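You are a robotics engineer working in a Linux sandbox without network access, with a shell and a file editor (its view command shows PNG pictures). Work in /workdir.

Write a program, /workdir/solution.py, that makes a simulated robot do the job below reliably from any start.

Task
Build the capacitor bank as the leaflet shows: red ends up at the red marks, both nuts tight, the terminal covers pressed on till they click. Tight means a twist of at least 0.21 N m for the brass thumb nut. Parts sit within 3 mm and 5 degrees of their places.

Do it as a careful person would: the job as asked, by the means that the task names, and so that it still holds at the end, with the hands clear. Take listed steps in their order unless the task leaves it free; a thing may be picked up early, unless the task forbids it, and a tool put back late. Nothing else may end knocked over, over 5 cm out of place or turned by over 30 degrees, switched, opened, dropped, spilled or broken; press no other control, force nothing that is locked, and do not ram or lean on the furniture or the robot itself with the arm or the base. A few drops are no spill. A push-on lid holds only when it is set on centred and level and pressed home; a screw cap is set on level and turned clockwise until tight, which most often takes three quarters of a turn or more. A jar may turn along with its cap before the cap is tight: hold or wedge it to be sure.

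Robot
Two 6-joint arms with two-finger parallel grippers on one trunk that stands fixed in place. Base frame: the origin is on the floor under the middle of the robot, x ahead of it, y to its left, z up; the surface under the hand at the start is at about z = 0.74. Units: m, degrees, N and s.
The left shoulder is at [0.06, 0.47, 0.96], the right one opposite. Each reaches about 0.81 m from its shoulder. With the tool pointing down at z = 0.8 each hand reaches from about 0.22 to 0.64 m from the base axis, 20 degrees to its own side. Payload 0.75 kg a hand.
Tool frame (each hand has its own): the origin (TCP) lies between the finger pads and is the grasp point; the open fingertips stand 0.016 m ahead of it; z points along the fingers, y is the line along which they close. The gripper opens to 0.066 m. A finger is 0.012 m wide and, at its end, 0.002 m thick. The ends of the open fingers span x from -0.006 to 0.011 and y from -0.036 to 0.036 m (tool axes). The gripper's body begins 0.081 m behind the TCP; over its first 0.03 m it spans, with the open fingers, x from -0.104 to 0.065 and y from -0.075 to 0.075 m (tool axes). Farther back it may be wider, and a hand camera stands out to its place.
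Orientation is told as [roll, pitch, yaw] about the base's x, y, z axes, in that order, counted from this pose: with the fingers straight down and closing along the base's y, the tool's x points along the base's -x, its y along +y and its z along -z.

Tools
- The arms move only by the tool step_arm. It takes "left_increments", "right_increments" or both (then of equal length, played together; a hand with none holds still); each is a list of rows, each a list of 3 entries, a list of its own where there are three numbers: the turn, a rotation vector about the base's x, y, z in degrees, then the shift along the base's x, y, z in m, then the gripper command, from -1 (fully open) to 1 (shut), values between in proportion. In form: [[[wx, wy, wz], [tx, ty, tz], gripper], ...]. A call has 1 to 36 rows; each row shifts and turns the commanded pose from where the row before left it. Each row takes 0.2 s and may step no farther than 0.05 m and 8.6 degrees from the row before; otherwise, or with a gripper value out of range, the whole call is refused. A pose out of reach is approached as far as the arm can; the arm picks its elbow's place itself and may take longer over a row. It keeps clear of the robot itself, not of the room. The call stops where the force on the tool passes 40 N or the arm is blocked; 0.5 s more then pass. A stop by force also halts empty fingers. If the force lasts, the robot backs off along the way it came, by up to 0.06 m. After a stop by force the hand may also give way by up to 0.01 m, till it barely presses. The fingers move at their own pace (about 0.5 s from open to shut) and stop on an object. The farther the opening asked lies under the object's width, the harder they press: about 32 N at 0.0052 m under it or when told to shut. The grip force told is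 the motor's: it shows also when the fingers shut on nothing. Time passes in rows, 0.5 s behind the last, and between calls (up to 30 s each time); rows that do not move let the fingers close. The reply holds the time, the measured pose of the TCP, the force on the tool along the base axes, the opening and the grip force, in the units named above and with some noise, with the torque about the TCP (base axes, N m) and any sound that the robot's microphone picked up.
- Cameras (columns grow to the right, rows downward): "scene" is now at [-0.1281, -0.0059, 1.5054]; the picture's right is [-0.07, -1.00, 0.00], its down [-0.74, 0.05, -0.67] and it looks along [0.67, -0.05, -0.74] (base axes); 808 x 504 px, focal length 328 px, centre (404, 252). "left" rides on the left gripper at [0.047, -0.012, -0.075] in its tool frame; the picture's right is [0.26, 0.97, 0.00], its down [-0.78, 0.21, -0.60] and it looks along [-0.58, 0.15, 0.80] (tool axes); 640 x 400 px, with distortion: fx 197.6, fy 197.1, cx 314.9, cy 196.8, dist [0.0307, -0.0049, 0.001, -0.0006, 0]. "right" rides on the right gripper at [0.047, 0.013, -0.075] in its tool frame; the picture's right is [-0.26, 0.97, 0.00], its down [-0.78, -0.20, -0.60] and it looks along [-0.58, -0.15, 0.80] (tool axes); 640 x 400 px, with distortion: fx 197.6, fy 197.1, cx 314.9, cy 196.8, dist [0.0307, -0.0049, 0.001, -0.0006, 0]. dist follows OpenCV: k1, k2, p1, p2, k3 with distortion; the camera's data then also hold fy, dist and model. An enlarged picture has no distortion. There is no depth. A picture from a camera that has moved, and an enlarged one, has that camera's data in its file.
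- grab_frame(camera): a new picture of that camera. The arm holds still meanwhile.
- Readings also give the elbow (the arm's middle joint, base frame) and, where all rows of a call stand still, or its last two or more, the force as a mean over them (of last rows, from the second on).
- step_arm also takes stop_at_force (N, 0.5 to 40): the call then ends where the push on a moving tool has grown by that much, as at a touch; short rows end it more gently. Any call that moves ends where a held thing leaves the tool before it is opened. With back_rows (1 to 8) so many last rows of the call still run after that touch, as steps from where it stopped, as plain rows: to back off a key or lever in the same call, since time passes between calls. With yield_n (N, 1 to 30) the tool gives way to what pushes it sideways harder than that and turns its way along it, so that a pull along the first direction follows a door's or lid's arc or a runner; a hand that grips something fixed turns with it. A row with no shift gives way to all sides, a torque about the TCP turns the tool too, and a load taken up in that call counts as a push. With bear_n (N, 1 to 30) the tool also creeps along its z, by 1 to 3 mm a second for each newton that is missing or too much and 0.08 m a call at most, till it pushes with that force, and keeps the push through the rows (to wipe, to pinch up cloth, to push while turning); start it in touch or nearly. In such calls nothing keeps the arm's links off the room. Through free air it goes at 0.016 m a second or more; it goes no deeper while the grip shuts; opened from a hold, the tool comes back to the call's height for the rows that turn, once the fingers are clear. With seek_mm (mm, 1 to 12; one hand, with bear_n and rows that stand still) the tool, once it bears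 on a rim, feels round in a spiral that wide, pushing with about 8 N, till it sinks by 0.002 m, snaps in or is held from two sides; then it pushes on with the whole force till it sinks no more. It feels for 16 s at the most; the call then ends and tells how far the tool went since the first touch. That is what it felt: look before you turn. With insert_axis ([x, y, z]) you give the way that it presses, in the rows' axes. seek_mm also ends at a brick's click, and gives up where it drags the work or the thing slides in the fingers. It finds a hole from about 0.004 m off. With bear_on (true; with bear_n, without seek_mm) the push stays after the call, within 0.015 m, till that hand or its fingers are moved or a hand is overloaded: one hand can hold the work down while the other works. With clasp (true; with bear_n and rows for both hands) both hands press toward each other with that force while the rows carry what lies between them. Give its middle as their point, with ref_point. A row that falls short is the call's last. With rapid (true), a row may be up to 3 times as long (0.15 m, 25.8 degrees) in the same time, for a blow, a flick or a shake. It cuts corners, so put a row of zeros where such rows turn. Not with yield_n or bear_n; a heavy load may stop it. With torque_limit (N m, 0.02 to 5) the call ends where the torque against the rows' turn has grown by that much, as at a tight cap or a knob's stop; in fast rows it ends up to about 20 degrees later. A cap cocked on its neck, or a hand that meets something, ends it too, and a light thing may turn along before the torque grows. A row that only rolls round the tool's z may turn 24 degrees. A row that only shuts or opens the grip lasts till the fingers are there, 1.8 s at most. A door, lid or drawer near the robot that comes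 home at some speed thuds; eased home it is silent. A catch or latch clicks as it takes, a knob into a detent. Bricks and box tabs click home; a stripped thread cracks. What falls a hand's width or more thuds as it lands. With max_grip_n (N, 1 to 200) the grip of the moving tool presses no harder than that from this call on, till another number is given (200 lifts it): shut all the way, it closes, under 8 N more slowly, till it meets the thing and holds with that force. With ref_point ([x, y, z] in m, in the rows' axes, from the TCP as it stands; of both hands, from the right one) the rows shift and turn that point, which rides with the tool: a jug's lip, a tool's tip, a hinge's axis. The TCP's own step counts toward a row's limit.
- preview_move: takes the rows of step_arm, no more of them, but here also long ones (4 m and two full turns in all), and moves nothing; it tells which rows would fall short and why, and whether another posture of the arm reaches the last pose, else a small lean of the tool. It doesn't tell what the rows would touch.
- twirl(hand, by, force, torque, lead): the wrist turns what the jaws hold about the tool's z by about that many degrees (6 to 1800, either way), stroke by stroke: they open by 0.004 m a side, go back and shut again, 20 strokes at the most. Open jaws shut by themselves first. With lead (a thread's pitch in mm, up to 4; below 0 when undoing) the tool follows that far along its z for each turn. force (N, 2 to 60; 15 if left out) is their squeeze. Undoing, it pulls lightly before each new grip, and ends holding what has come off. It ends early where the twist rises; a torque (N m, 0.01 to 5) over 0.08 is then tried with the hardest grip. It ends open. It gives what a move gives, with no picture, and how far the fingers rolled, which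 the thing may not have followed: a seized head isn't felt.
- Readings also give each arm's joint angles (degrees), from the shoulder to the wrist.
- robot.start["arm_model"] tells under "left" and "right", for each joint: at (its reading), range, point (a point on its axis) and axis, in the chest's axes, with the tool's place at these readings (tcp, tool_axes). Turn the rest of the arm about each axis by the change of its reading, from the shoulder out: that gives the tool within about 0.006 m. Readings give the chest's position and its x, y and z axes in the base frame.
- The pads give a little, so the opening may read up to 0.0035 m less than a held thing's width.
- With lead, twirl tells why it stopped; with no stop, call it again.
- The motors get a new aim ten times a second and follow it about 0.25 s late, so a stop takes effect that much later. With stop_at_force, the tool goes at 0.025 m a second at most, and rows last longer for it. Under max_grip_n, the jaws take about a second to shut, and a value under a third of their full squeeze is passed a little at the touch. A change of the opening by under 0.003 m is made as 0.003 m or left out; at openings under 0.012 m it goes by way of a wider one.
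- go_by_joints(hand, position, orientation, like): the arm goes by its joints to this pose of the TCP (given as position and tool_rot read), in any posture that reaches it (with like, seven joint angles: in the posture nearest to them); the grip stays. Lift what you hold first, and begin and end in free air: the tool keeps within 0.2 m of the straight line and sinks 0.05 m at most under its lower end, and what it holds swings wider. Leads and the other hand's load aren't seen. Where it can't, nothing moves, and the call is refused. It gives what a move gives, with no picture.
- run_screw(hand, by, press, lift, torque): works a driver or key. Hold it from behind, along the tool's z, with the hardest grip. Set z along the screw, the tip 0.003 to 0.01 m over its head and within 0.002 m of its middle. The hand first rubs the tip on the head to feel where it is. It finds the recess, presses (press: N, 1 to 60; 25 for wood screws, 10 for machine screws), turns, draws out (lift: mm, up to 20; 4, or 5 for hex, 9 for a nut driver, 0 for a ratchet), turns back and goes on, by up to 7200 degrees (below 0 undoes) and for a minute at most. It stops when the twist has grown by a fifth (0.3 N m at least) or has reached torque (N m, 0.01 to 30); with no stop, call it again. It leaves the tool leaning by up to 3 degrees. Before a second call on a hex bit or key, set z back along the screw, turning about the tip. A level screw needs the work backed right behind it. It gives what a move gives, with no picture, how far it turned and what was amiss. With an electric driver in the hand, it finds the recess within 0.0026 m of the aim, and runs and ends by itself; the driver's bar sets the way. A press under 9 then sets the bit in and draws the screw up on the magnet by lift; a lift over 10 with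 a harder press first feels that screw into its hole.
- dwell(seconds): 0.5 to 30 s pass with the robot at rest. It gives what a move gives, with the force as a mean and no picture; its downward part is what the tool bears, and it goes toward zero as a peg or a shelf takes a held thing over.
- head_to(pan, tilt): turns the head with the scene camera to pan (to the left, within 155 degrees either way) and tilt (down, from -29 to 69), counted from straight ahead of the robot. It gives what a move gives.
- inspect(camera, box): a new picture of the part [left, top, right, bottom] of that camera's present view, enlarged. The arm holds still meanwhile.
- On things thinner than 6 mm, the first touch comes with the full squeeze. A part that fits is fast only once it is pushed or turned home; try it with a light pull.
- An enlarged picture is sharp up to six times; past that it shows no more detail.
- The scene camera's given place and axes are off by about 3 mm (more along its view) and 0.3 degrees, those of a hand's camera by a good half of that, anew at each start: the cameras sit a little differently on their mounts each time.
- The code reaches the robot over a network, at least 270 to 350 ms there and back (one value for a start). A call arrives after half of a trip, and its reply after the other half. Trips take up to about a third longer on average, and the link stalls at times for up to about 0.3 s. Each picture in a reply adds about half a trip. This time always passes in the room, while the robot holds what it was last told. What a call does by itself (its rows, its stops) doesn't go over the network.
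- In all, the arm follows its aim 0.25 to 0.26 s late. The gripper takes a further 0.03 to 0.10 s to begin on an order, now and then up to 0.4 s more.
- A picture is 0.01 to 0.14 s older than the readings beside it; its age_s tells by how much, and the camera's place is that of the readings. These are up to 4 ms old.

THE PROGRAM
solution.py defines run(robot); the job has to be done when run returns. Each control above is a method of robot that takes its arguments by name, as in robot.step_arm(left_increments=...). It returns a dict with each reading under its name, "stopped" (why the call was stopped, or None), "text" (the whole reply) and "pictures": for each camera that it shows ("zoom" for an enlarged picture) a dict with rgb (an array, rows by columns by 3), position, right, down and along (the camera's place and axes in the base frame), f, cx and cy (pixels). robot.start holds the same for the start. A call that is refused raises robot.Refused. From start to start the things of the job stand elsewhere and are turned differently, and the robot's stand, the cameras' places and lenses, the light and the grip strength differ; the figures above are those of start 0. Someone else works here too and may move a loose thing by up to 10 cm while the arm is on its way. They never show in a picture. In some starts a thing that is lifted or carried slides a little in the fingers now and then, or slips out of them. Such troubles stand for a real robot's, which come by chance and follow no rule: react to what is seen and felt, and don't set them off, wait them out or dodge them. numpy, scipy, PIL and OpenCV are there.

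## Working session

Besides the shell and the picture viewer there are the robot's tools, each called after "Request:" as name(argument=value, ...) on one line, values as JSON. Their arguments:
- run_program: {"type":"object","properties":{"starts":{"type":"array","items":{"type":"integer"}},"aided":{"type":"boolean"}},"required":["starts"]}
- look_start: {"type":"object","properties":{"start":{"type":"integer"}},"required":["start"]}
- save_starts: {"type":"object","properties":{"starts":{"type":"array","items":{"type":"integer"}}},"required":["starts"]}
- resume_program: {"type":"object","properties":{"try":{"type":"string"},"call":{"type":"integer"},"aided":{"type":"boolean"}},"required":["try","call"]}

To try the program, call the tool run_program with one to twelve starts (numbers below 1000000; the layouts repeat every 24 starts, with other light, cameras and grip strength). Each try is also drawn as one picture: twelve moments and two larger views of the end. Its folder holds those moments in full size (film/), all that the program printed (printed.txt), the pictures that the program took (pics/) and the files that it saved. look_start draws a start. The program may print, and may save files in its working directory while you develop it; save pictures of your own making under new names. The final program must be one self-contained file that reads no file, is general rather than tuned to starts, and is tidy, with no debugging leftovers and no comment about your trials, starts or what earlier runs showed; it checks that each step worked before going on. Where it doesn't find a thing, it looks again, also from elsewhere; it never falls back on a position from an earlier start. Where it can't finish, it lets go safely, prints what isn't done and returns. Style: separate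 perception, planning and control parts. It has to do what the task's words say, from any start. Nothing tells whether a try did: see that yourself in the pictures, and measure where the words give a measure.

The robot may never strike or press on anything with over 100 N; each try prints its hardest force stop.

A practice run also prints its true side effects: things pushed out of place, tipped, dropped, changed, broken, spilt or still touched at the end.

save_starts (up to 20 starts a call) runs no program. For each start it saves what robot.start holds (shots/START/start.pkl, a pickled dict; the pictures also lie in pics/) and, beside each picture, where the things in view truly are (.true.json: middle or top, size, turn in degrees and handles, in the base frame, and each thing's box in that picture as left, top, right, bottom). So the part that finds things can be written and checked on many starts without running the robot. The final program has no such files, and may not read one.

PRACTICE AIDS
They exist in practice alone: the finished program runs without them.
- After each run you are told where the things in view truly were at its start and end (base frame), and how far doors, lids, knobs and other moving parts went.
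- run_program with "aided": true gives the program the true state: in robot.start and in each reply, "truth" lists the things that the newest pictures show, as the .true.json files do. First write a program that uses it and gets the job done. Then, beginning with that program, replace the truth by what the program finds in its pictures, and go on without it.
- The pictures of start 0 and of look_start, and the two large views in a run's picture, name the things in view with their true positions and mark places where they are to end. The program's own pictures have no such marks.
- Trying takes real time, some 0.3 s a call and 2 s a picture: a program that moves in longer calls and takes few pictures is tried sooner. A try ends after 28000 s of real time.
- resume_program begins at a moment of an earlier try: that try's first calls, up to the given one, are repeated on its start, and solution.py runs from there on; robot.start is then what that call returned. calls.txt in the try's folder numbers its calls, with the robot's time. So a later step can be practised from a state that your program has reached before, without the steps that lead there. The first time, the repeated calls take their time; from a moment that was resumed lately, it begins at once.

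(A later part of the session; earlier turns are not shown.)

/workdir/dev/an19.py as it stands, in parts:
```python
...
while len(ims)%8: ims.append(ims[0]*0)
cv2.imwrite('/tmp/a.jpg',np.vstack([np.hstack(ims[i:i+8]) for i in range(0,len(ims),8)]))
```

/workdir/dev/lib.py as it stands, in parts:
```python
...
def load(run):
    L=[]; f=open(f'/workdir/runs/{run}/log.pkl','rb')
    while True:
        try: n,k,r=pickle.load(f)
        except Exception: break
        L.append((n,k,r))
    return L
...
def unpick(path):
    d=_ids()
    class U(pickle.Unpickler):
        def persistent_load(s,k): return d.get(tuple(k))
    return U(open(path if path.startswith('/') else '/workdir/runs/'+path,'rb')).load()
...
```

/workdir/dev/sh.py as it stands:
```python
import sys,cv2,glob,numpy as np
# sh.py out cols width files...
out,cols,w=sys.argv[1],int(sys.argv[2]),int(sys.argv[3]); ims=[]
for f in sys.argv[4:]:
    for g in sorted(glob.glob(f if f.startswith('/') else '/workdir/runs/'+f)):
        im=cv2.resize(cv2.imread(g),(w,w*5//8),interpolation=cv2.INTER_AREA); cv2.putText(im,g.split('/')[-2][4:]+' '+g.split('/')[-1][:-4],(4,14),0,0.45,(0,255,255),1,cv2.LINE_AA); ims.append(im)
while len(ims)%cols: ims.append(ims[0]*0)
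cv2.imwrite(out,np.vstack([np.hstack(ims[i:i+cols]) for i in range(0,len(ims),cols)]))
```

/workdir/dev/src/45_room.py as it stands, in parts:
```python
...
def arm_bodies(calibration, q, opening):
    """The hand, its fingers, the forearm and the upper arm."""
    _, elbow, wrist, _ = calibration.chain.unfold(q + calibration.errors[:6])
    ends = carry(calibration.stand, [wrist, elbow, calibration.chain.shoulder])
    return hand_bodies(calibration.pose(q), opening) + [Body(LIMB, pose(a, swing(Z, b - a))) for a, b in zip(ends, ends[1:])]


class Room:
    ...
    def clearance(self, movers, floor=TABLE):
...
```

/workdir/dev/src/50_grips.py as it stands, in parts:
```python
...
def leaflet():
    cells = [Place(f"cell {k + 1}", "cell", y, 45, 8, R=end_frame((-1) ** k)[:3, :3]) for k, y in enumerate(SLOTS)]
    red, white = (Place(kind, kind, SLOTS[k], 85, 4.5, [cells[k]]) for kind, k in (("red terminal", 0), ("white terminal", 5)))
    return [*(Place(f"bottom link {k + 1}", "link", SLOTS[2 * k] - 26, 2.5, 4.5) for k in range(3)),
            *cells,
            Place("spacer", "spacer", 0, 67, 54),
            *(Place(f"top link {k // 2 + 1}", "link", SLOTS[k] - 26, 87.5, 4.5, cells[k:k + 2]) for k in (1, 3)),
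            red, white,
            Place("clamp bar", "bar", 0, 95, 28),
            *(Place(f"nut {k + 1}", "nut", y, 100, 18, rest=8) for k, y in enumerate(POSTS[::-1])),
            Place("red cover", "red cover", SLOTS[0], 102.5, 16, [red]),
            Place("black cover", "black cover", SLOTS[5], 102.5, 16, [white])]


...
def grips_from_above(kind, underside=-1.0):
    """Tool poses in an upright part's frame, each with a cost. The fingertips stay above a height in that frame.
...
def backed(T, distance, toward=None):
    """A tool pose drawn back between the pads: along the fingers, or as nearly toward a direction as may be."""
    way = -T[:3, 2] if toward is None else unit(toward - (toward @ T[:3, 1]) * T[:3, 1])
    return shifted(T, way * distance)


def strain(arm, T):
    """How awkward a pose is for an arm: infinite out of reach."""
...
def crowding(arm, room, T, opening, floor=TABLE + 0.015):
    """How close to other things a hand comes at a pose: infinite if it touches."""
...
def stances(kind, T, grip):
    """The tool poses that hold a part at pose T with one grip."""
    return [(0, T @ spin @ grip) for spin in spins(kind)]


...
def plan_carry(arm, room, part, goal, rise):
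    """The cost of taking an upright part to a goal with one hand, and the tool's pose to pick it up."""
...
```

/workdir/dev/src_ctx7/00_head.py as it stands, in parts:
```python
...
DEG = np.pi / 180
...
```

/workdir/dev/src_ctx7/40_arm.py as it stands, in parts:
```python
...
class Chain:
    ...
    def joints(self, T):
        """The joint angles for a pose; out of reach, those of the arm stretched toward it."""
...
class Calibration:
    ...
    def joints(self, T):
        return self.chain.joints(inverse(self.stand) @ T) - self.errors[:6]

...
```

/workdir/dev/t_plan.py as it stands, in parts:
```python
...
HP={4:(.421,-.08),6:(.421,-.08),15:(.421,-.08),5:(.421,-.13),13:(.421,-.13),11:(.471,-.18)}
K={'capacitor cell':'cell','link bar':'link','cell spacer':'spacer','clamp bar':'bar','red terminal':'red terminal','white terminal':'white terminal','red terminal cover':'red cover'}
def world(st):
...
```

```bash
cd /workdir/dev; ls ../runs/035_start21 | grep state; cat src/45_room.py; cat > /tmp/t4.py <<'E'
exec(open('/workdir/dev/lib.py').read())
n,B=unpick('035_start21/state_50.pkl')
arm=B.rig.right; print('holder',B.holder.p)
place=B.places[0]; goal=B.holder.T@place.T
for part in B.loose:
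    if part.kind!='link': continue
    room=B.room(arm,[part])
    print(part.p, plan_carry(arm,room,part,None,0.03)[0], plan_carry(arm,room,part,goal,0.025)[0])
for cost,grip in grips_from_above('link',-0.0165):
    for _,T in stances('link',goal,grip):
        q=arm.calibration.joints(T)/DEG
        hand,*fingers,forearm,_=arm_bodies(arm.calibration,q*DEG,0.03)
        print('%.1f'%cost,q.round(),'%.1f'%strain(arm,T),'%.1f'%crowding(arm,room,backed(T,0.004,Z),0.03),[round(room.clearance([b],0)*1e3) for b in (hand,*fingers,forearm)])
E
python3 /tmp/t4.py
```

```text
state_0.pkl
state_108.pkl
state_123.pkl
state_50.pkl
state_65.pkl
state_80.pkl
state_93.pkl
# ======================================================================================
# Planning: keeping clear of things
# ======================================================================================

def hand_bodies(T, opening):
    return [Body(HAND, T)] + [Body(FINGERS[side], T @ pose(Y * side * opening / 2)) for side in FINGERS]


def arm_bodies(calibration, q, opening):
    """The hand, its fingers, the forearm and the upper arm."""
    _, elbow, wrist, _ = calibration.chain.unfold(q + calibration.errors[:6])
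    ends = carry(calibration.stand, [wrist, elbow, calibration.chain.shoulder])
    return hand_bodies(calibration.pose(q), opening) + [Body(LIMB, pose(a, swing(Z, b - a))) for a, b in zip(ends, ends[1:])]


class Room:
    """The things that a moving arm has to keep clear of."""

    FAR = 0.05

    def __init__(self, bodies, walls):
        self.cloud = np.vstack([np.zeros((0, 3))] + [carry(body.T, body.shape.probes) for body in bodies])
        self.walls = walls

    def clearance(self, movers, floor=TABLE):
        least = self.FAR
        for mover in movers:
            low, high = mover.shape.bounds
            local = carry(inverse(mover.T), self.cloud)
            local = local[((local > low - least) & (local < high + least)).all(1)]
            probes = carry(mover.T, mover.shape.probes)
            least = min(least, probes[:, 2].min() - floor, mover.shape.distance(local).min(initial=least),
                        *(wall.shape.distance(carry(inverse(wall.T), probes)).min() for wall in self.walls))
        return least


def plan_route(calibration, room, movers, start, goal):
    """Postures from start to goal that keep the bodies movers(q) clear. The lowest way that does, or None."""
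    ends = [calibration.pose(q) for q in (start, goal)]
    tight = [room.clearance(movers(q), TABLE + 0.015) for q in (start, goal)]

    if tight[1] < 0:
        return None

    def raised(T, bend, lift):
        back = (calibration.chain.shoulder - T[:3, 3]) * (1, 1, 0)
        for pull in (0, 0.1, 0.2, 0.35, 0.6, 1.0):
            q = calibration.joints(shifted(T, lift * Z + unit(back) * min(lift * pull, max(size(back) - 0.25, 0))))
            if calibration.chain.ease(q) > -6 * DEG and q[4] < calibration.chain.HIGH[4] and q[2] > min(bend, 55 * DEG):
                return q

    def margin(way):
        least = 1.0
        for a, b in zip(way, way[1:]):
            for share in np.linspace(0, 1, int(np.abs(b - a).max() / 0.05) + 2)[1:]:
                q = a + share * (b - a)
                gone = [size(twist_between(calibration.pose(q), T) * np.repeat([1, 0.1], 3)) for T in ends]
                needed = min(0.022, *(gap - 0.004 + 0.25 * distance for gap, distance in zip(tight, gone)))
                least = min(least, room.clearance(movers(q), TABLE + 0.015) - needed)
                if least < best[0]:
                    return least
        return least

    best = -0.012, None
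    for lifts in sorted(itertools.product((0, 0.03, 0.06, 0.1, 0.15, 0.21), repeat=2), key=sum):
        way = [start] + [raised(T, q[2], lift) for T, q, lift in zip(ends, (start, goal), lifts) if lift] + [goal]
        spare = -1 if any(q is None for q in way) else margin(way)
        if spare > best[0]:
            best = spare, way[1:]
        if spare >= 0:
            break
    return best[1]
holder [0.42 0.02 0.75]
[ 0.29 -0.12  0.76] 0.023846426934886263 inf
[ 0.29 -0.07  0.76] 0.024329992693067917 inf
[0.29 0.04 0.76] 0.18087002309736833 inf
[0.29 0.09 0.76] 8.663271971541405 inf
[ 0.29 -0.01  0.76] 0.03327985509695104 inf
2.5 [ 64.  81.  11. -18. 120. 150.] inf 0.0 [28, 5, 17, 50]
2.5 [ 53.  71.  33.  26.  52. -49.] inf inf [21, -3, -3, 50]
1.9 [ 63.  80.  11. -15. 116. 150.] inf 0.0 [33, 8, 22, 50]
1.9 [ 54.  80.  11.  19.  66. -41.] inf inf [27, -2, -4, 50]
1.3 [ 62.  79.  11. -13. 112. 150.] inf 0.0 [34, 16, 22, 50]
1.3 [ 54.  79.  11.  15.  70. -38.] inf inf [26, -1, -3, 50]
0.8 [ 62.  79.  11. -11. 108. 151.] inf 0.0 [34, 26, 17, 50]
0.8 [ 55.  79.  11.  11.  74. -36.] inf 0.6 [30, 0, 0, 50]
0.5 [ 61.  78.  11.  -8. 104. 151.] inf 0.0 [39, 15, 12, 50]
0.5 [ 56.  78.  11.   8.  79. -34.] inf 0.3 [32, 3, 2, 50]
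0.2 [ 60.  78.  11.  -6. 100. 150.] inf 0.0 [49, 14, 6, 50]
0.2 [ 57.  78.  11.   5.  83. -33.] inf 1.2 [36, 0, 9, 50]
0.1 [ 60.  78.  11.  -3.  96. 150.] inf 0.4 [46, 20, 0, 50]
0.1 [ 58.  78.  11.   2.  87. -32.] inf inf [42, -4, 16, 50]
0.0 [ 59.  78.  11.  -1.  92. 149.] inf inf [48, 23, -4, 50]
0.0 [ 59.  78.  11.  -1.  92. -31.] inf inf [46, -4, 23, 50]
0.1 [ 58.  78.  11.   2.  87. 148.] inf inf [50, 16, -4, 50]
0.1 [ 60.  78.  11.  -3.  96. -30.] inf 0.4 [50, 0, 20, 50]
0.2 [ 57.  78.  11.   5.  83. 147.] inf 1.2 [50, 9, 0, 50]
0.2 [ 60.  78.  11.  -6. 100. -30.] inf 0.0 [40, 6, 13, 50]
0.5 [ 56.  78.  11.   8.  79. 146.] inf 0.3 [44, 2, 3, 50]
0.5 [ 61.  78.  11.  -8. 104. -29.] inf 0.0 [33, 11, 14, 50]
0.8 [ 55.  79.  11.  11.  74. 144.] inf 0.6 [35, 0, 0, 50]
0.8 [ 62.  79.  11. -11. 108. -29.] inf 0.0 [35, 17, 25, 50]
1.3 [ 54.  79.  11.  15.  70. 142.] inf inf [30, -3, -1, 50]
1.3 [ 62.  79.  11. -13. 112. -30.] inf 0.0 [30, 21, 15, 50]
1.9 [ 54.  80.  11.  19.  66. 139.] inf inf [18, -4, -2, 50]
1.9 [ 63.  80.  11. -15. 116. -30.] inf 0.0 [20, 24, 8, 50]
2.5 [ 53.  71.  33.  26.  52. 131.] inf inf [8, -3, -3, 50]
2.5 [ 64.  81.  11. -18. 120. -30.] inf 0.0 [12, 17, 5, 50]
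```

View /workdir/runs/035_start21/film.png

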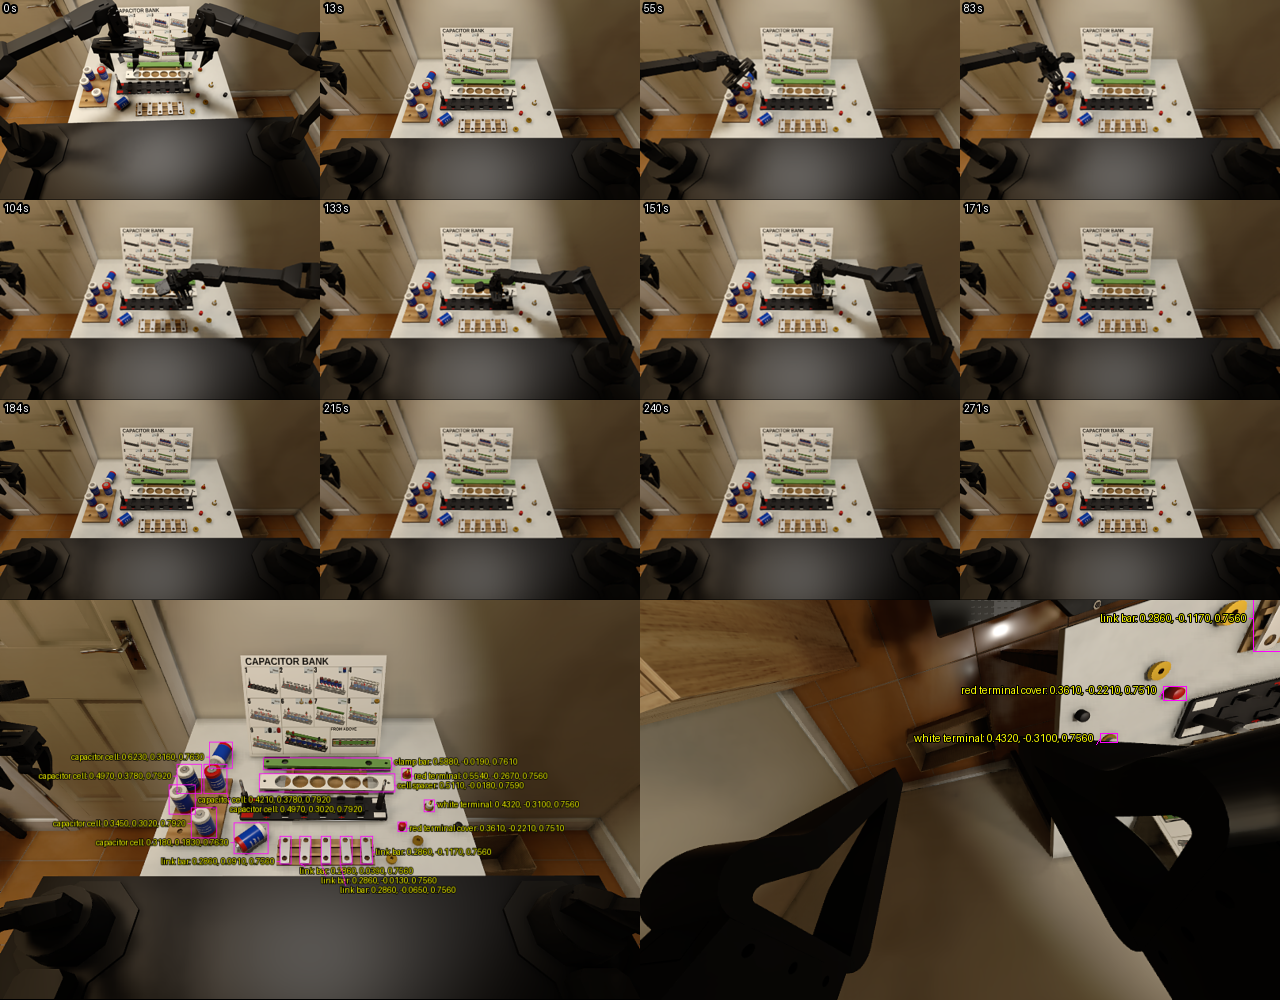

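Request:
save_starts(starts=[20,21,22,23])

```text
shots/20: start.pkl, pics/000_scene.true.json, pics/000_right.true.json, pics/000_left.true.json
shots/21: start.pkl, pics/000_scene.true.json, pics/000_right.true.json, pics/000_left.true.json
shots/22: start.pkl, pics/000_scene.true.json, pics/000_right.true.json, pics/000_left.true.json
shots/23: start.pkl, pics/000_scene.true.json, pics/000_right.true.json, pics/000_left.true.json
```

```bash
cd /workdir; cat > /tmp/t5.py <<'E'
import json,glob,numpy as np
for s in range(24):
    f=glob.glob(f'/workdir/shots/{s}/pics/*scene*.true.json')
    if not f: print(s,'none'); continue
    d=json.load(open(f[0])); d=d if isinstance(d,list) else d.get('things',d)
    if s==0: print(d[0])
    out={}
    for t in d:
        out.setdefault(t['name'],[]).append(tuple(round(x*100) for x in (t.get('middle') or t.get('top'))[:2]))
    print(s,{k.replace('capacitor ','').replace('terminal','t')[:11]:(v if k!='link bar' else (v[0],v[-1])) for k,v in out.items()})
E
python3 /tmp/t5.py | sed "s/'//g; s/, /,/g" | cut -c1-260
```

```text
{name: capacitor cell,centre: [0.32,0.221,0.763],size: [0.046,0.046,0.089],yaw: 1.0,tilt: 90,foot_top_z: [0.74,0.786],box: [285,315,321,337]}Traceback (most recent call last):
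  File "/tmp/t5.py", line 9, in <module>
    out.setdefault(t['name'],[]).append(tuple(round(x*100) for x in (t.get('middle') or t.get('top'))[:2]))
                                                                    ~~~~~~~~~~~~~~~~~~~~~~~~~~~~~~~~~^^^^
TypeError: 'NoneType' object is not subscriptable
```

```bash
cd /workdir/dev; cat > /tmp/t5.py <<'E'
exec(open('/workdir/dev/lib.py').read())
ims=[]
for s in range(24):
    d=json.load(open(f'/workdir/shots/{s}/pics/000_scene.true.json')); d=d if isinstance(d,list) else d.get('things',d)
    out={}
    for t in d: out.setdefault(t['name'],[]).append(tuple(round(x*100) for x in t['centre'][:2]))
    print(s,{k.replace('capacitor ','').replace('terminal','t')[:11]:(v if k!='link bar' else (v[0],v[-1])) for k,v in out.items()})
    im=cv2.imread(f'/workdir/shots/{s}/pics/000_scene.png')[130:430,200:620]
    cv2.putText(im,str(s),(5,20),0,0.7,(0,255,255),2); ims.append(im)
cv2.imwrite('/tmp/a.jpg',np.vstack([np.hstack(ims[k:k+4]) for k in range(0,24,4)]))
E
python3 /tmp/t5.py | sed "s/'//g; s/, /,/g; s/cell spacer/sp/; s/clamp bar/bar/; s/link bar/lk/" | cut -c1-230
```

```text
0 {cell: [(32,22),(47,23),(36,4),(40,15),(66,18),(55,23)],lk: ((33,-10),(34,-31)),sp: [(56,-16)],bar: [(64,-16)],red t: [(62,-40)],white t: [(52,-46)],red t cover: [(41,-40)]}
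1 {cell: [(31,27),(47,23),(38,4),(40,15),(68,14),(55,23)],lk: ((33,-12),(34,-32)),sp: [(56,-13)],bar: [(64,-13)],red t: [(66,-42)],white t: [(57,-43)],red t cover: [(50,-39)]}
2 {cell: [(32,20),(50,24),(33,6),(42,17),(67,18),(57,24)],lk: ((38,-3),(36,-24)),sp: [(57,-11)],bar: [(64,-11)],red t: [(55,-41)],white t: [(62,-49)],red t cover: [(39,-36)]}
3 {cell: [(28,17),(47,24),(36,7),(39,16),(66,20),(54,24)],lk: ((33,-2),(36,-23)),sp: [(56,-15)],bar: [(64,-15)],red t: [(62,-42)],white t: [(44,-47)],red t cover: [(35,-28)]}
4 {cell: [(58,29),(41,28),(61,19),(33,20),(28,8),(49,28)],lk: ((32,-2),(30,-23)),sp: [(51,-9)],bar: [(59,-9)],red t: [(40,-33)],white t: [(53,-34)],red t cover: [(36,-38)]}
5 {cell: [(31,1),(41,24),(65,15),(33,17),(57,13),(49,24)],lk: ((31,-10),(33,-31)),sp: [(52,-13)],bar: [(60,-13)],red t: [(57,-38)],white t: [(54,-44)],red t cover: [(41,-38)]}
6 {cell: [(26,29),(42,28),(42,20),(34,20),(64,22),(50,28)],lk: ((31,7),(30,-14)),sp: [(51,-7)],bar: [(58,-7)],red t: [(65,-35)],white t: [(58,-34)],red t cover: [(33,-29)]}
7 {cell: [(32,14),(51,24),(31,27),(43,16),(36,4),(58,23)],lk: ((35,-3),(36,-24)),sp: [(57,-13)],bar: [(65,-13)],red t: [(67,-40)],white t: [(44,-47)],red t cover: [(36,-34)]}
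8 {cell: [(32,21),(47,23),(36,6),(40,15),(68,18),(55,23)],lk: ((37,-6),(34,-26)),sp: [(57,-12)],bar: [(64,-12)],red t: [(55,-42)],white t: [(66,-46)],red t cover: [(44,-41)]}
9 {cell: [(32,23),(49,24),(36,4),(42,17),(69,18),(56,25)],lk: ((34,-6),(36,-27)),sp: [(57,-13)],bar: [(65,-13)],red t: [(61,-43)],white t: [(52,-38)],red t cover: [(31,-34)]}
10 {cell: [(66,16),(47,23),(63,27),(40,15),(31,14),(55,23)],lk: ((37,6),(37,-14)),sp: [(56,-15)],bar: [(64,-15)],red t: [(58,-41)],white t: [(65,-44)],red t cover: [(37,-26)]}
11 {cell: [(31,18),(47,18),(67,12),(40,10),(32,0),(55,18)],lk: ((37,-12),(34,-33)),sp: [(56,-17)],bar: [(64,-17)],red t: [(63,-52)],white t: [(45,-56)],red t cover: [(35,-44)]}
12 {cell: [(34,5),(47,23),(30,21),(40,15),(68,10),(54,24)],lk: ((33,-5),(35,-26)),sp: [(56,-14)],bar: [(64,-14)],red t: [(59,-40)],white t: [(56,-50)],red t cover: [(43,-42)]}
13 {cell: [(34,24),(41,23),(55,12),(33,17),(62,15),(49,22)],lk: ((29,-9),(32,-29)),sp: [(50,-14)],bar: [(58,-14)],red t: [(57,-38)],white t: [(42,-51)],red t cover: [(32,-46)]}
14 {cell: [(31,18),(48,24),(35,5),(40,17),(67,20),(56,23)],lk: ((34,-3),(33,-24)),sp: [(56,-15)],bar: [(64,-15)],red t: [(40,-35)],white t: [(48,-40)],red t cover: [(36,-30)]}
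15 {cell: [(26,24),(44,27),(67,22),(36,20),(29,11),(52,27)],lk: ((32,-1),(32,-22)),sp: [(51,-12)],bar: [(58,-12)],red t: [(49,-37)],white t: [(39,-38)],red t cover: [(32,-40)]}
16 {cell: [(32,19),(48,23),(34,5),(40,16),(71,16),(55,23)],lk: ((37,-7),(34,-27)),sp: [(57,-14)],bar: [(64,-14)],red t: [(58,-38)],white t: [(48,-45)],red t cover: [(30,-40)]}
17 {cell: [(32,23),(47,23),(62,16),(40,15),(55,15),(55,23)],lk: ((34,-11),(32,-31)),sp: [(57,-14)],bar: [(65,-14)],red t: [(59,-44)],white t: [(72,-42)],red t cover: [(44,-37)]}
18 {cell: [(32,8),(47,23),(32,20),(40,15),(69,15),(55,23)],lk: ((36,0),(36,-21)),sp: [(57,-12)],bar: [(64,-12)],red t: [(43,-39)],white t: [(46,-50)],red t cover: [(31,-38)]}
19 {cell: [(33,5),(43,22),(64,17),(34,15),(36,29),(50,21)],lk: ((35,-8),(35,-28)),sp: [(57,-14)],bar: [(65,-14)],red t: [(54,-42)],white t: [(54,-50)],red t cover: [(48,-39)]}
20 {cell: [(30,30),(47,28),(63,17),(40,20),(31,19),(55,28)],lk: ((37,9),(38,-12)),sp: [(56,-9)],bar: [(64,-9)],red t: [(56,-35)],white t: [(55,-44)],red t cover: [(37,-24)]}
21 {cell: [(32,18),(42,38),(62,32),(34,30),(50,30),(50,38)],lk: ((29,9),(29,-12)),sp: [(51,-2)],bar: [(59,-2)],red t: [(55,-27)],white t: [(43,-31)],red t cover: [(36,-22)]}
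22 {cell: [(31,20),(47,23),(32,10),(40,15),(64,22),(55,23)],lk: ((36,0),(33,-20)),sp: [(56,-12)],bar: [(64,-12)],red t: [(55,-45)],white t: [(56,-38)],red t cover: [(49,-39)]}
23 {cell: [(69,24),(42,28),(31,9),(34,21),(58,20),(49,28)],lk: ((30,0),(29,-21)),sp: [(52,-8)],bar: [(60,-8)],red t: [(61,-34)],white t: [(50,-35)],red t cover: [(30,-34)]}
```

View /tmp/a.jpg

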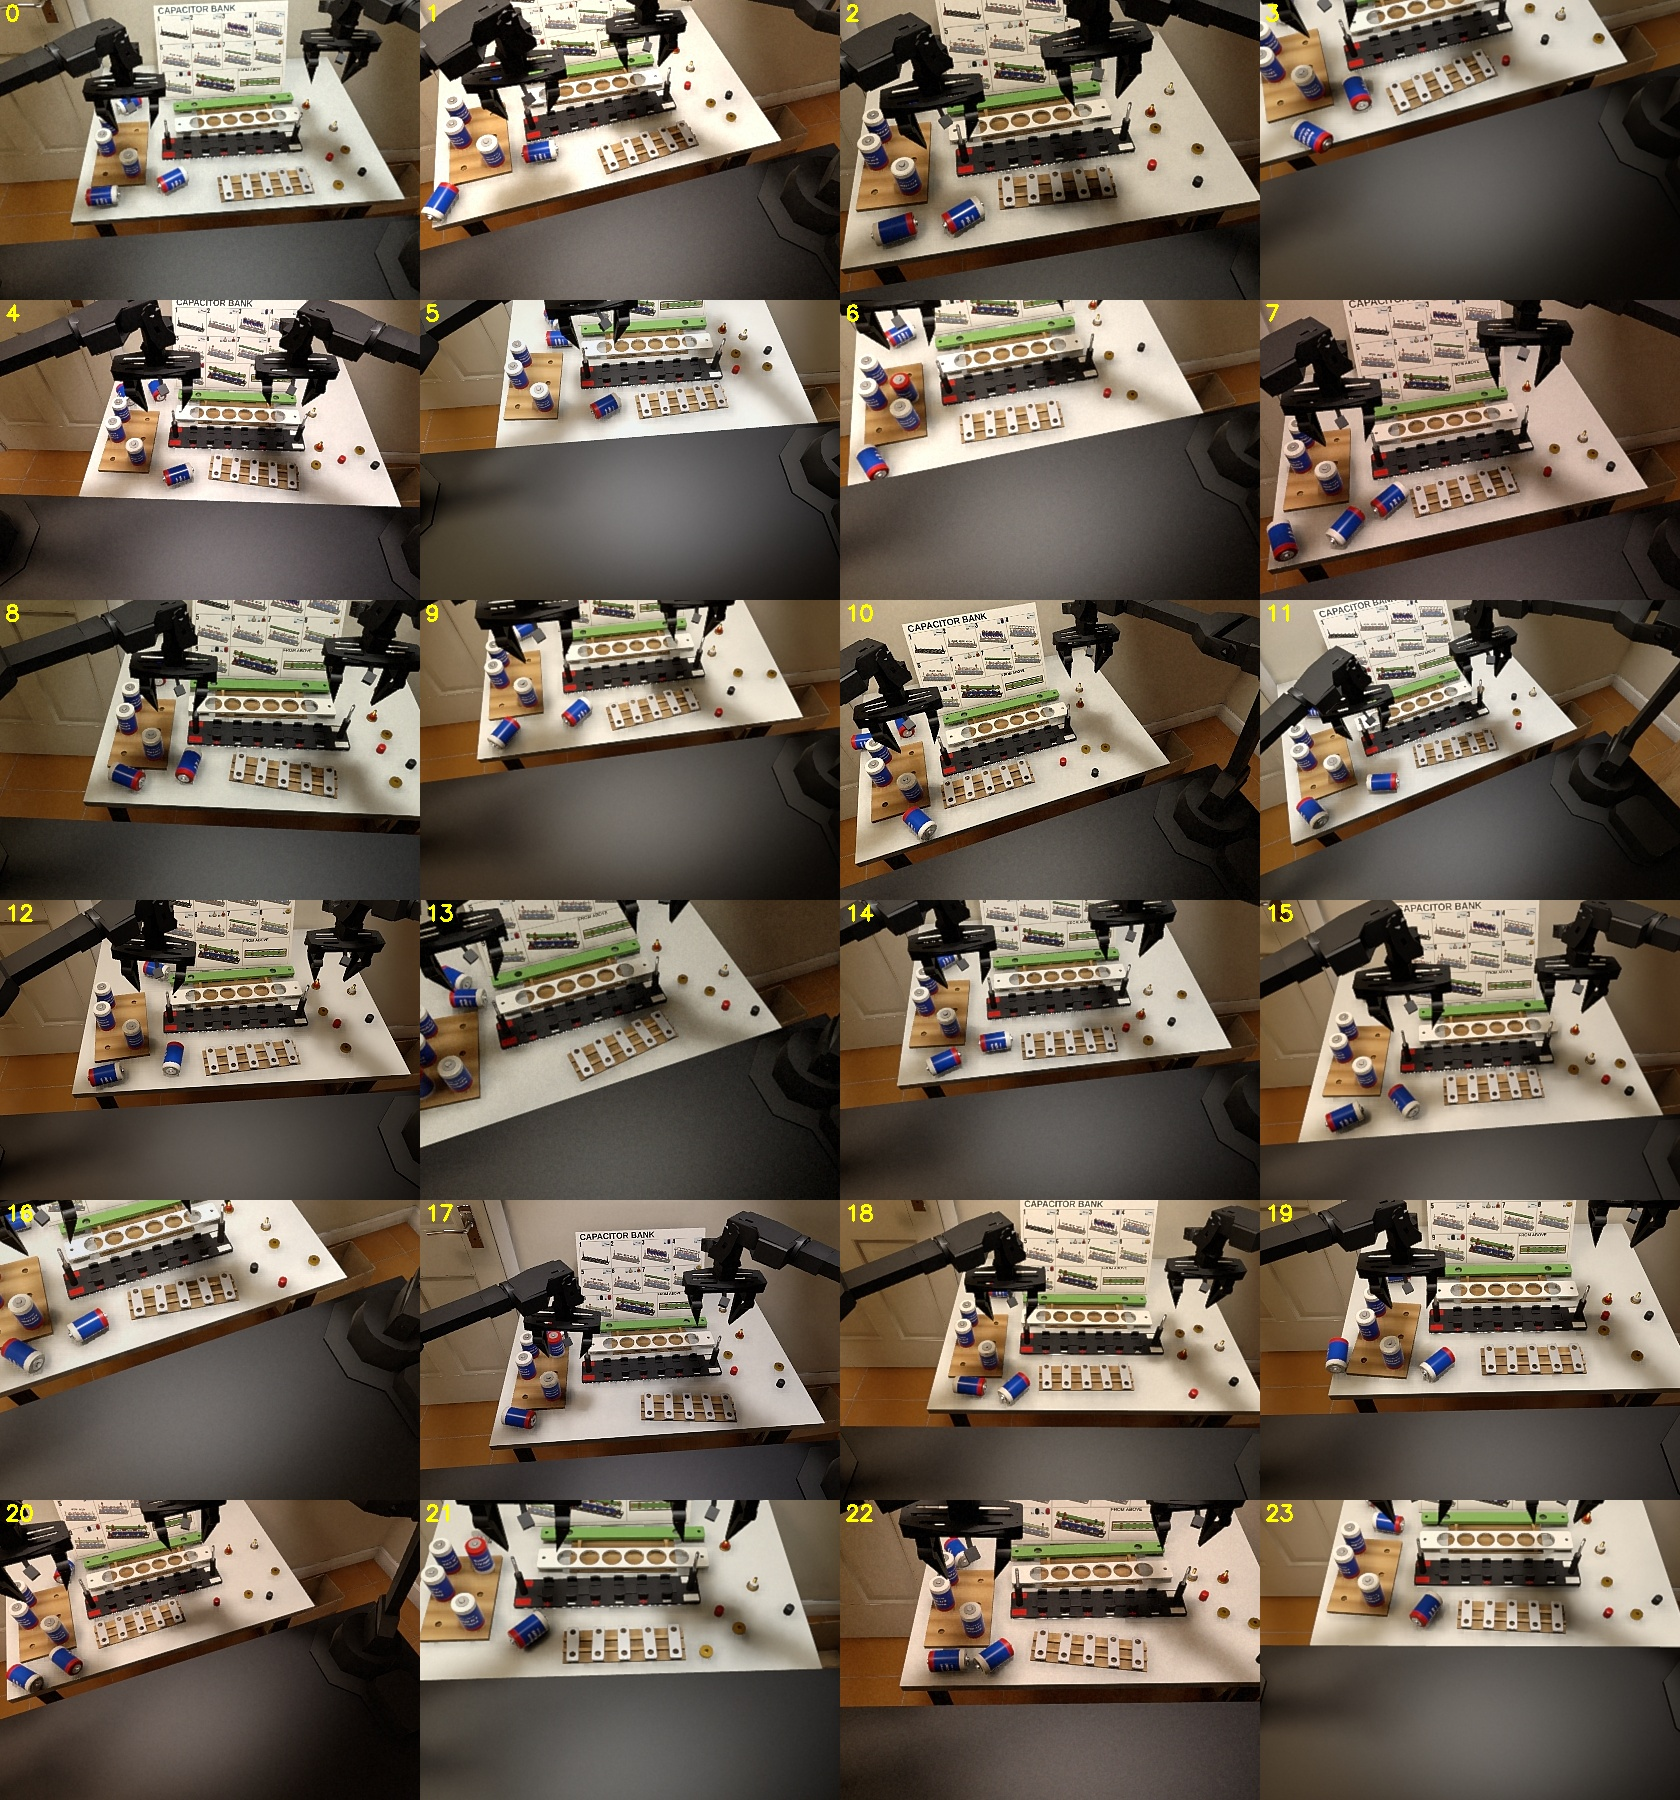

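```bash
cd /workdir/dev; cp -r src src_ctx8; grep -h "floor" ../runs/03[45]_*/notes.txt | awk '{print $3}' | xargs printf "%.1f "; echo; cat ed.py; cat src/00_head.py | sed -n 1,95p; ./ln 035_start8 640 664; ./ln 035_start20 226 250
```

```text
-0.0 -0.3 1.6 0.7 1.4 -0.7 1.0 1.3 -0.4 1.0 0.6 -0.5 -1.0 -0.6 -0.5 -1.4 0.4 -0.2 0.8 1.2 1.0 0.2 -1.5 0.7 0.6 1.6 -0.7 -1.0 -0.5 -0.8 
import glob
def _f(f): return glob.glob(f'/workdir/dev/src/{f}*.py')[0]
def sub(f,a,b,new):
    f=_f(f); s=open(f).read(); assert s.count(a)==1,(f,a,s.count(a)); i=s.index(a); j=s.index(b,i+1) if b else len(s)
    open(f,'w').write(s[:i]+new+s[j:])
def rep(f,a,b):
    f=_f(f); s=open(f).read(); assert s.count(a)==1,(f,a,s.count(a)); open(f,'w').write(s.replace(a,b))
"""Builds the capacitor bank of the leaflet with two arms.

The file has five parts: geometry, the shapes of the parts, perception, planning and control.
Lengths are in metres and angles in radians, except in the shape tables, which are in millimetres.
"""
import functools
import itertools

import cv2
import numpy as np
from scipy.spatial import ConvexHull
from scipy.spatial.transform import Rotation

cv2.setNumThreads(1)

# ======================================================================================
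# Geometry
# ======================================================================================

MM = 1e-3
DEG = np.pi / 180
X, Y, Z = np.eye(3)


def unit(v):
    v = np.asarray(v, float)
    return v / np.maximum(np.linalg.norm(v, axis=-1, keepdims=True), 1e-12)


def size(v):
    return float(np.linalg.norm(v))


def turn(rotvec):
    return Rotation.from_rotvec(rotvec).as_matrix()


def rotvec(R):
    return Rotation.from_matrix(R).as_rotvec()


def swing(a, b):
    """The least rotation that takes direction a to direction b."""
    axis = np.cross(a, b)
    if size(axis) < 1e-9:
        axis = np.cross(a, X if abs(unit(a)[0]) < 0.9 else Y) * 1e-9
    return turn(unit(axis) * np.arctan2(size(axis), np.dot(a, b)))


def angle(a, b):
    return float(np.arctan2(size(np.cross(a, b)), np.dot(a, b)))


def pose(p=(0, 0, 0), R=None):
    T = np.eye(4)
    T[:3, 3] = p
    if R is not None:
        T[:3, :3] = R
    return T


def inverse(T):
    return pose(-T[:3, :3].T @ T[:3, 3], T[:3, :3].T)


def carry(T, points):
    return np.asarray(points) @ T[:3, :3].T + T[:3, 3]


def shifted(T, shift):
    return pose(T[:3, 3] + shift, T[:3, :3])


def turned(T, R, pivot):
    return pose(pivot + R @ (T[:3, 3] - pivot), R @ T[:3, :3])


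def nudged(T, twist):
    """T after a twist: a shift, then a rotation vector about T's origin, both in base axes."""
    return pose(T[:3, 3] + twist[:3], turn(twist[3:]) @ T[:3, :3])


def twist_between(A, B):
    return np.r_[B[:3, 3] - A[:3, 3], rotvec(B[:3, :3] @ A[:3, :3].T)]


def slack(shift_mm, turn_deg, axes=None):
    """How far a pose may be off, as columns of twists (one standard deviation each)."""
    spread = np.r_[np.ones(3) * shift_mm * MM, np.ones(3) * turn_deg * DEG]
    basis = np.kron(np.eye(2), np.eye(3) if axes is None else axes) * spread
    return basis[:, spread > 0]


def covariance(basis):
    return basis @ basis.T
[640] bearings right 0.65 870 [0.4 -0.4 -0.4 0.1 0.2 0]
[641] sight right white terminal 0.73 204 [-0.1 -0.1 0 -0.4 0.6 0]
[641] held at [1.6 0.9 -1 -0.4 0.4 0.2] landing [0.16 0.16 0]
[645] tracked 1.7 [0.89 272.09] [-0.1 -0.2 0 0 0 0] [472.99 -126.97 754.02]
[646] bearings right 0.64 1026 [0.2 -0.3 -0.1 0.1 0.1 0]
[647] sight right white terminal 0.72 295 [0.1 0.5 -0.2 0.1 0.1 0]
[647] seated at [2.36 0.83 -0.24] 0.1
[647] ===== clamp bar t=1123 real=1378
[647] take 4.91125006640662 right [0.65 -0.11 0.76]
[648] travel right 2 [0.8 -1.4 -0.3 -0.3 0 0] q [31.08 52.8 59.2 6.17 36.48 -71.74]
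[649] bearings right 0.61 14 [-0.3 -0.3 -0.2 0 0 0]
[649] NO BEARINGS
[650] sight right bar 0.85 187 [0.1 3.3 -0.1 0.2 0.1 0.2]
[651] down 0.018 [-1.1 -1.3 -0.3 -0.9 -0.3 -0.6]
[652] sight right bar 0.77 180 [0.2 0.9 0 0 0 0]
[653] down 0.007 [-0.7 1.1 0.3 -0.7 -0.6 -0.6]
[654] down 0.002 [-0.3 -0.3 0.2 0.5 -0.6 -0.4]
[655] down 0 [1.7 0.2 2.1 0.7 -1.4 -0.2]
[656] again [-0.4 0.1 2.4 0.3 -0.7 -0.1]
[657] again [0.5 0.4 1.7 0.4 -0.9 -0.1]
[658] again [1.2 0.5 2 0.4 -1.1 -0.1]
[659] again [1.2 0.1 1.9 0.5 -0.9 -0.6]
[660] again [0.8 0.7 1.9 0.5 -1 -0.1]
[661] again [-1 -0.5 1.8 0.1 -0.3 0]
[662] grasp bar 12.0 [-7.1 -4 2.1] [3.5 1.6 15.3 0.6 -1.8 -0.1]
[662] TROUBLE the fingers missed the bar
[662] ===== trouble t=1148 real=1397
[226] travel right 1 [-0.2 0.8 0.7 -0.2 -0.6 0.4] q [-33.99 -25.62 111.23 0.97 95.29 -34.1]
[226] take 5.035700445562508 left [0.3 0.29 0.76]
[227] travel left 1 [0.3 0.1 2.7 -0.3 -0.1 -0.2] q [-27.65 9.27 128.76 -13.66 45.52 -57.76]
[228] bearings left 0.00 0 [0 0 0 0 0 0]
[228] NO BEARINGS
[229] sight left cell 0.56 251 [-1.1 1.9 0.2 0 0 0.2]
[230] down 0.018 [1.1 -1.1 0.4 0.7 1.1 -0.4]
[231] sight left cell 0.35 243 [-0.4 0.6 0.2 0 0 -0.2]
[231] TROUBLE the cell isn't where it was
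[231] ===== trouble t=427 real=484
[236] travel right 1 [-0.7 0.1 -0.4 0.1 0.1 0.1] q [-34.08 -25.15 111.08 0.83 95.71 -33.9]
[238] travel left 1 [-1.5 0.2 2.1 0.5 0 0.5] q [9.96 -35.62 118.22 0.21 96.94 12.18]
[246] tracked 4 [0.95 310.12] [0 0 0 0 0 0] [471.25 -85.34 754.02]
[246] still bar 0.97 [0.64 -0.1 0.76]
[246] still spacer 0.97 [0.56 -0.1 0.76]
[246] still cell 0.87 [0.32 0.19 0.76]
[246] still cell 0.85 [0.64 0.16 0.76]
[246] still cell 0.82 [0.3 0.29 0.76]
[246] still cell 0.74 [0.48 0.27 0.79]
[246] still cell 0.74 [0.55 0.27 0.79]
[246] still link 0.9 [0.37 0.03 0.76]
[246] still link 0.89 [0.37 0.08 0.76]
[246] still red terminal 0.89 [0.56 -0.36 0.74]
[246] still white terminal 0.94 [0.55 -0.45 0.74]
[246] still nut 0.95 [0.42 -0.46 0.74]
[246] still nut 0.92 [0.36 -0.34 0.74]
[246] still red cover 1.0 [0.37 -0.24 0.74]
[246] still black cover 1.0 [0.34 -0.4 0.74]
[246] take 5.035693841015322 left [0.3 0.29 0.76]
[247] travel left 1 [0.9 -0.7 -0.2 -0.3 -0.2 0] q [-27.81 9.76 128.74 -13.68 44.96 -58.02]
[248] bearings left 0.00 0 [0 0 0 0 0 0]
[248] NO BEARINGS
[249] sight left cell 0.64 249 [-0.8 2 0.2 0.1 -0.1 0.1]
[250] down 0.018 [0.2 -0.2 0.1 0.3 0 0]
```

```bash
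cd /workdir/dev; ./ln 035_start9 745 764; ./ln 035_start8 664 700; ./ln 035_start9 1090 1098; python3 sh.py /tmp/a.jpg 3 530 '035_start8/o0650*' '035_start8/o0652*' '035_start20/o0229*' '035_start20/o0231*' '035_start9/o1097*' '035_start9/o1162*'
```

```text
[745] bearings right 0.69 757 [0 0 0.2 0 -0.1 0]
[746] sight right white terminal 0.77 319 [0 -0.1 -0.1 -0.1 -0.2 0]
[746] seated at [-0.91 0.87 -0.09] 0.1
[746] ===== clamp bar t=1244 real=1540
[746] take 4.64115688625788 right [0.65 -0.13 0.76]
[747] travel right 3 [-0.1 -1.4 -0.3 -0.3 0.3 0.1] q [28.86 52.16 60.48 9.05 36.72 -72.04]
[748] bearings right 0.00 0 [0 0 0 0 0 0]
[748] NO BEARINGS
[749] sight right bar 0.83 186 [0.9 4.4 0 0.2 0.2 0.2]
[750] down 0.018 [-1.8 -1.1 -2.7 -0.9 0.1 -0.5]
[751] sight right bar 0.86 178 [0.1 0.1 0 0.1 0.2 0.1]
[752] down 0.007 [0 0 -1.1 -0.1 -0.3 -0.1]
[753] down 0.002 [-0.6 0.3 0.6 0.1 -0.6 -0.2]
[754] down 0 [1 0.2 2.7 0.2 -1.4 -0.6]
[755] again [1.1 0.6 2.3 0.5 -1.5 -0.3]
[756] again [1 0.5 2.3 0.6 -1.4 -0.4]
[757] again [1 0.6 2.4 0.5 -1.5 -0.2]
[758] again [1 0.7 2.4 0.3 -1.3 -0.1]
[759] again [1 0.7 2.4 0.4 -1.1 0]
[760] again [0.7 0.3 2.4 0.4 -0.8 -0.6]
[761] again [0.7 0.5 2.3 0.4 -0.9 -0.2]
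[762] again [0.8 0.5 2.2 0.3 -0.8 -0.1]
[762] TROUBLE the fingers don't come to the bar
[762] ===== trouble t=1270 real=1560
[667] travel right 1 [0.5 -0.2 2.7 -0.6 -0.3 -0.3] q [-36.15 -27.67 112.01 -2.55 94.21 -37.58]
[669] travel left 1 [0 -1.2 0.4 0 -0.1 -0.1] q [7.73 -34.98 117.43 0.49 95.44 8.77]
[677] tracked 4 [0.91 240.63] [0 0 0 0 0 0] [472.94 -126.92 754.02]
[677] still bar 0.96 [0.66 -0.11 0.76]
[677] still nut 1.0 [0.49 -0.43 0.74]
[677] still nut 0.9 [0.35 -0.42 0.74]
[677] still red cover 1.0 [0.45 -0.41 0.74]
[677] still black cover 1.0 [0.4 -0.47 0.74]
[677] take 6.1717661566031365 right [0.66 -0.11 0.76]
[678] travel right 1 [-0.2 -0.1 -0.8 -0.1 0.3 0.1] q [30.12 53.93 58.27 11.2 33.96 -72.38]
[679] bearings right 0.00 0 [0 0 0 0 0 0]
[679] NO BEARINGS
[680] sight right bar 0.87 185 [0.5 2.7 -0.1 0.1 0.1 0.1]
[681] down 0.018 [-1.8 0.5 -0.7 -1 -0.3 -0.2]
[682] sight right bar 0.86 175 [0.1 0.9 0 0 0 0]
[683] down 0.007 [1.7 -1.9 -1.1 -0.1 -0.3 -0.2]
[684] down 0.002 [0 -0.8 0.1 0.3 -0.5 -0.3]
[685] down 0 [0.2 -0.2 1.9 0.3 -0.7 -0.3]
[686] again [0.6 0 1.8 0.5 -0.8 -0.3]
[687] again [0.4 0.3 2.4 0.3 -0.6 -0.2]
[688] again [1.2 0.7 1.9 0.5 -1.1 -0.2]
[689] again [1.2 1 2 0.6 -1.1 -0.1]
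[690] again [-0.1 0.2 1.9 0.3 -0.5 0]
[691] again [1.2 -0.1 1.7 0.3 -0.7 -0.2]
[692] grasp bar 34.2 [-17.1 -8.5 7.6] [1.1 -0.3 0.4 0.3 -0.7 -0.2]
[694] sight right bar 0.72 126 [0.3 1 0.5 0.4 0.3 0.3]
[695] sight scene bar 0.98 270 [-1.1 -4 1.2 -0.2 0 -0.3]
[696] travel right 2 [-0.7 -2.6 -4.3 -0.4 0.4 -0.1] q [38.66 18.55 102.25 9.38 24.46 -68.28]
[697] sight right bar 0.79 146 [0.8 1.5 -1.3 0.4 0.5 0.3]
[698] sight scene bar 0.96 248 [-1.3 -1.5 0.5 -0.6 -0.4 -0.4]
[699] bring 0.012 [0.2 -0.8 -0.2 -1.2 -0.8 -3.9]
[700] sight right bar 0.85 143 [1.1 1.4 -0.3 0.5 0.6 0.3]
[1091] straddle [0.7 -0.9 -0.5 -0.1 -0.6 -0.2]
[1093] rolled 26.5 [0.6 -0.7 3 0 -0.5 -0.2] [-13.8 14.2 -2.8] [-0.18 -0.36 0.03]
[1095] tracked 2.5 [0.89 223.02] [0.1 0.1 0 0 0 0] [473.93 -129.68 754.01]
[1096] bearings left 0.76 597 [0.2 0.1 0 0 0.2 0]
[1097] sight left nut 0.52 124 [-0.4 0.2 -0.2 0 -0.3 0]
[1097] TROUBLE nut 2 doesn't show on its post
[1097] ===== trouble t=1754 real=2700
```

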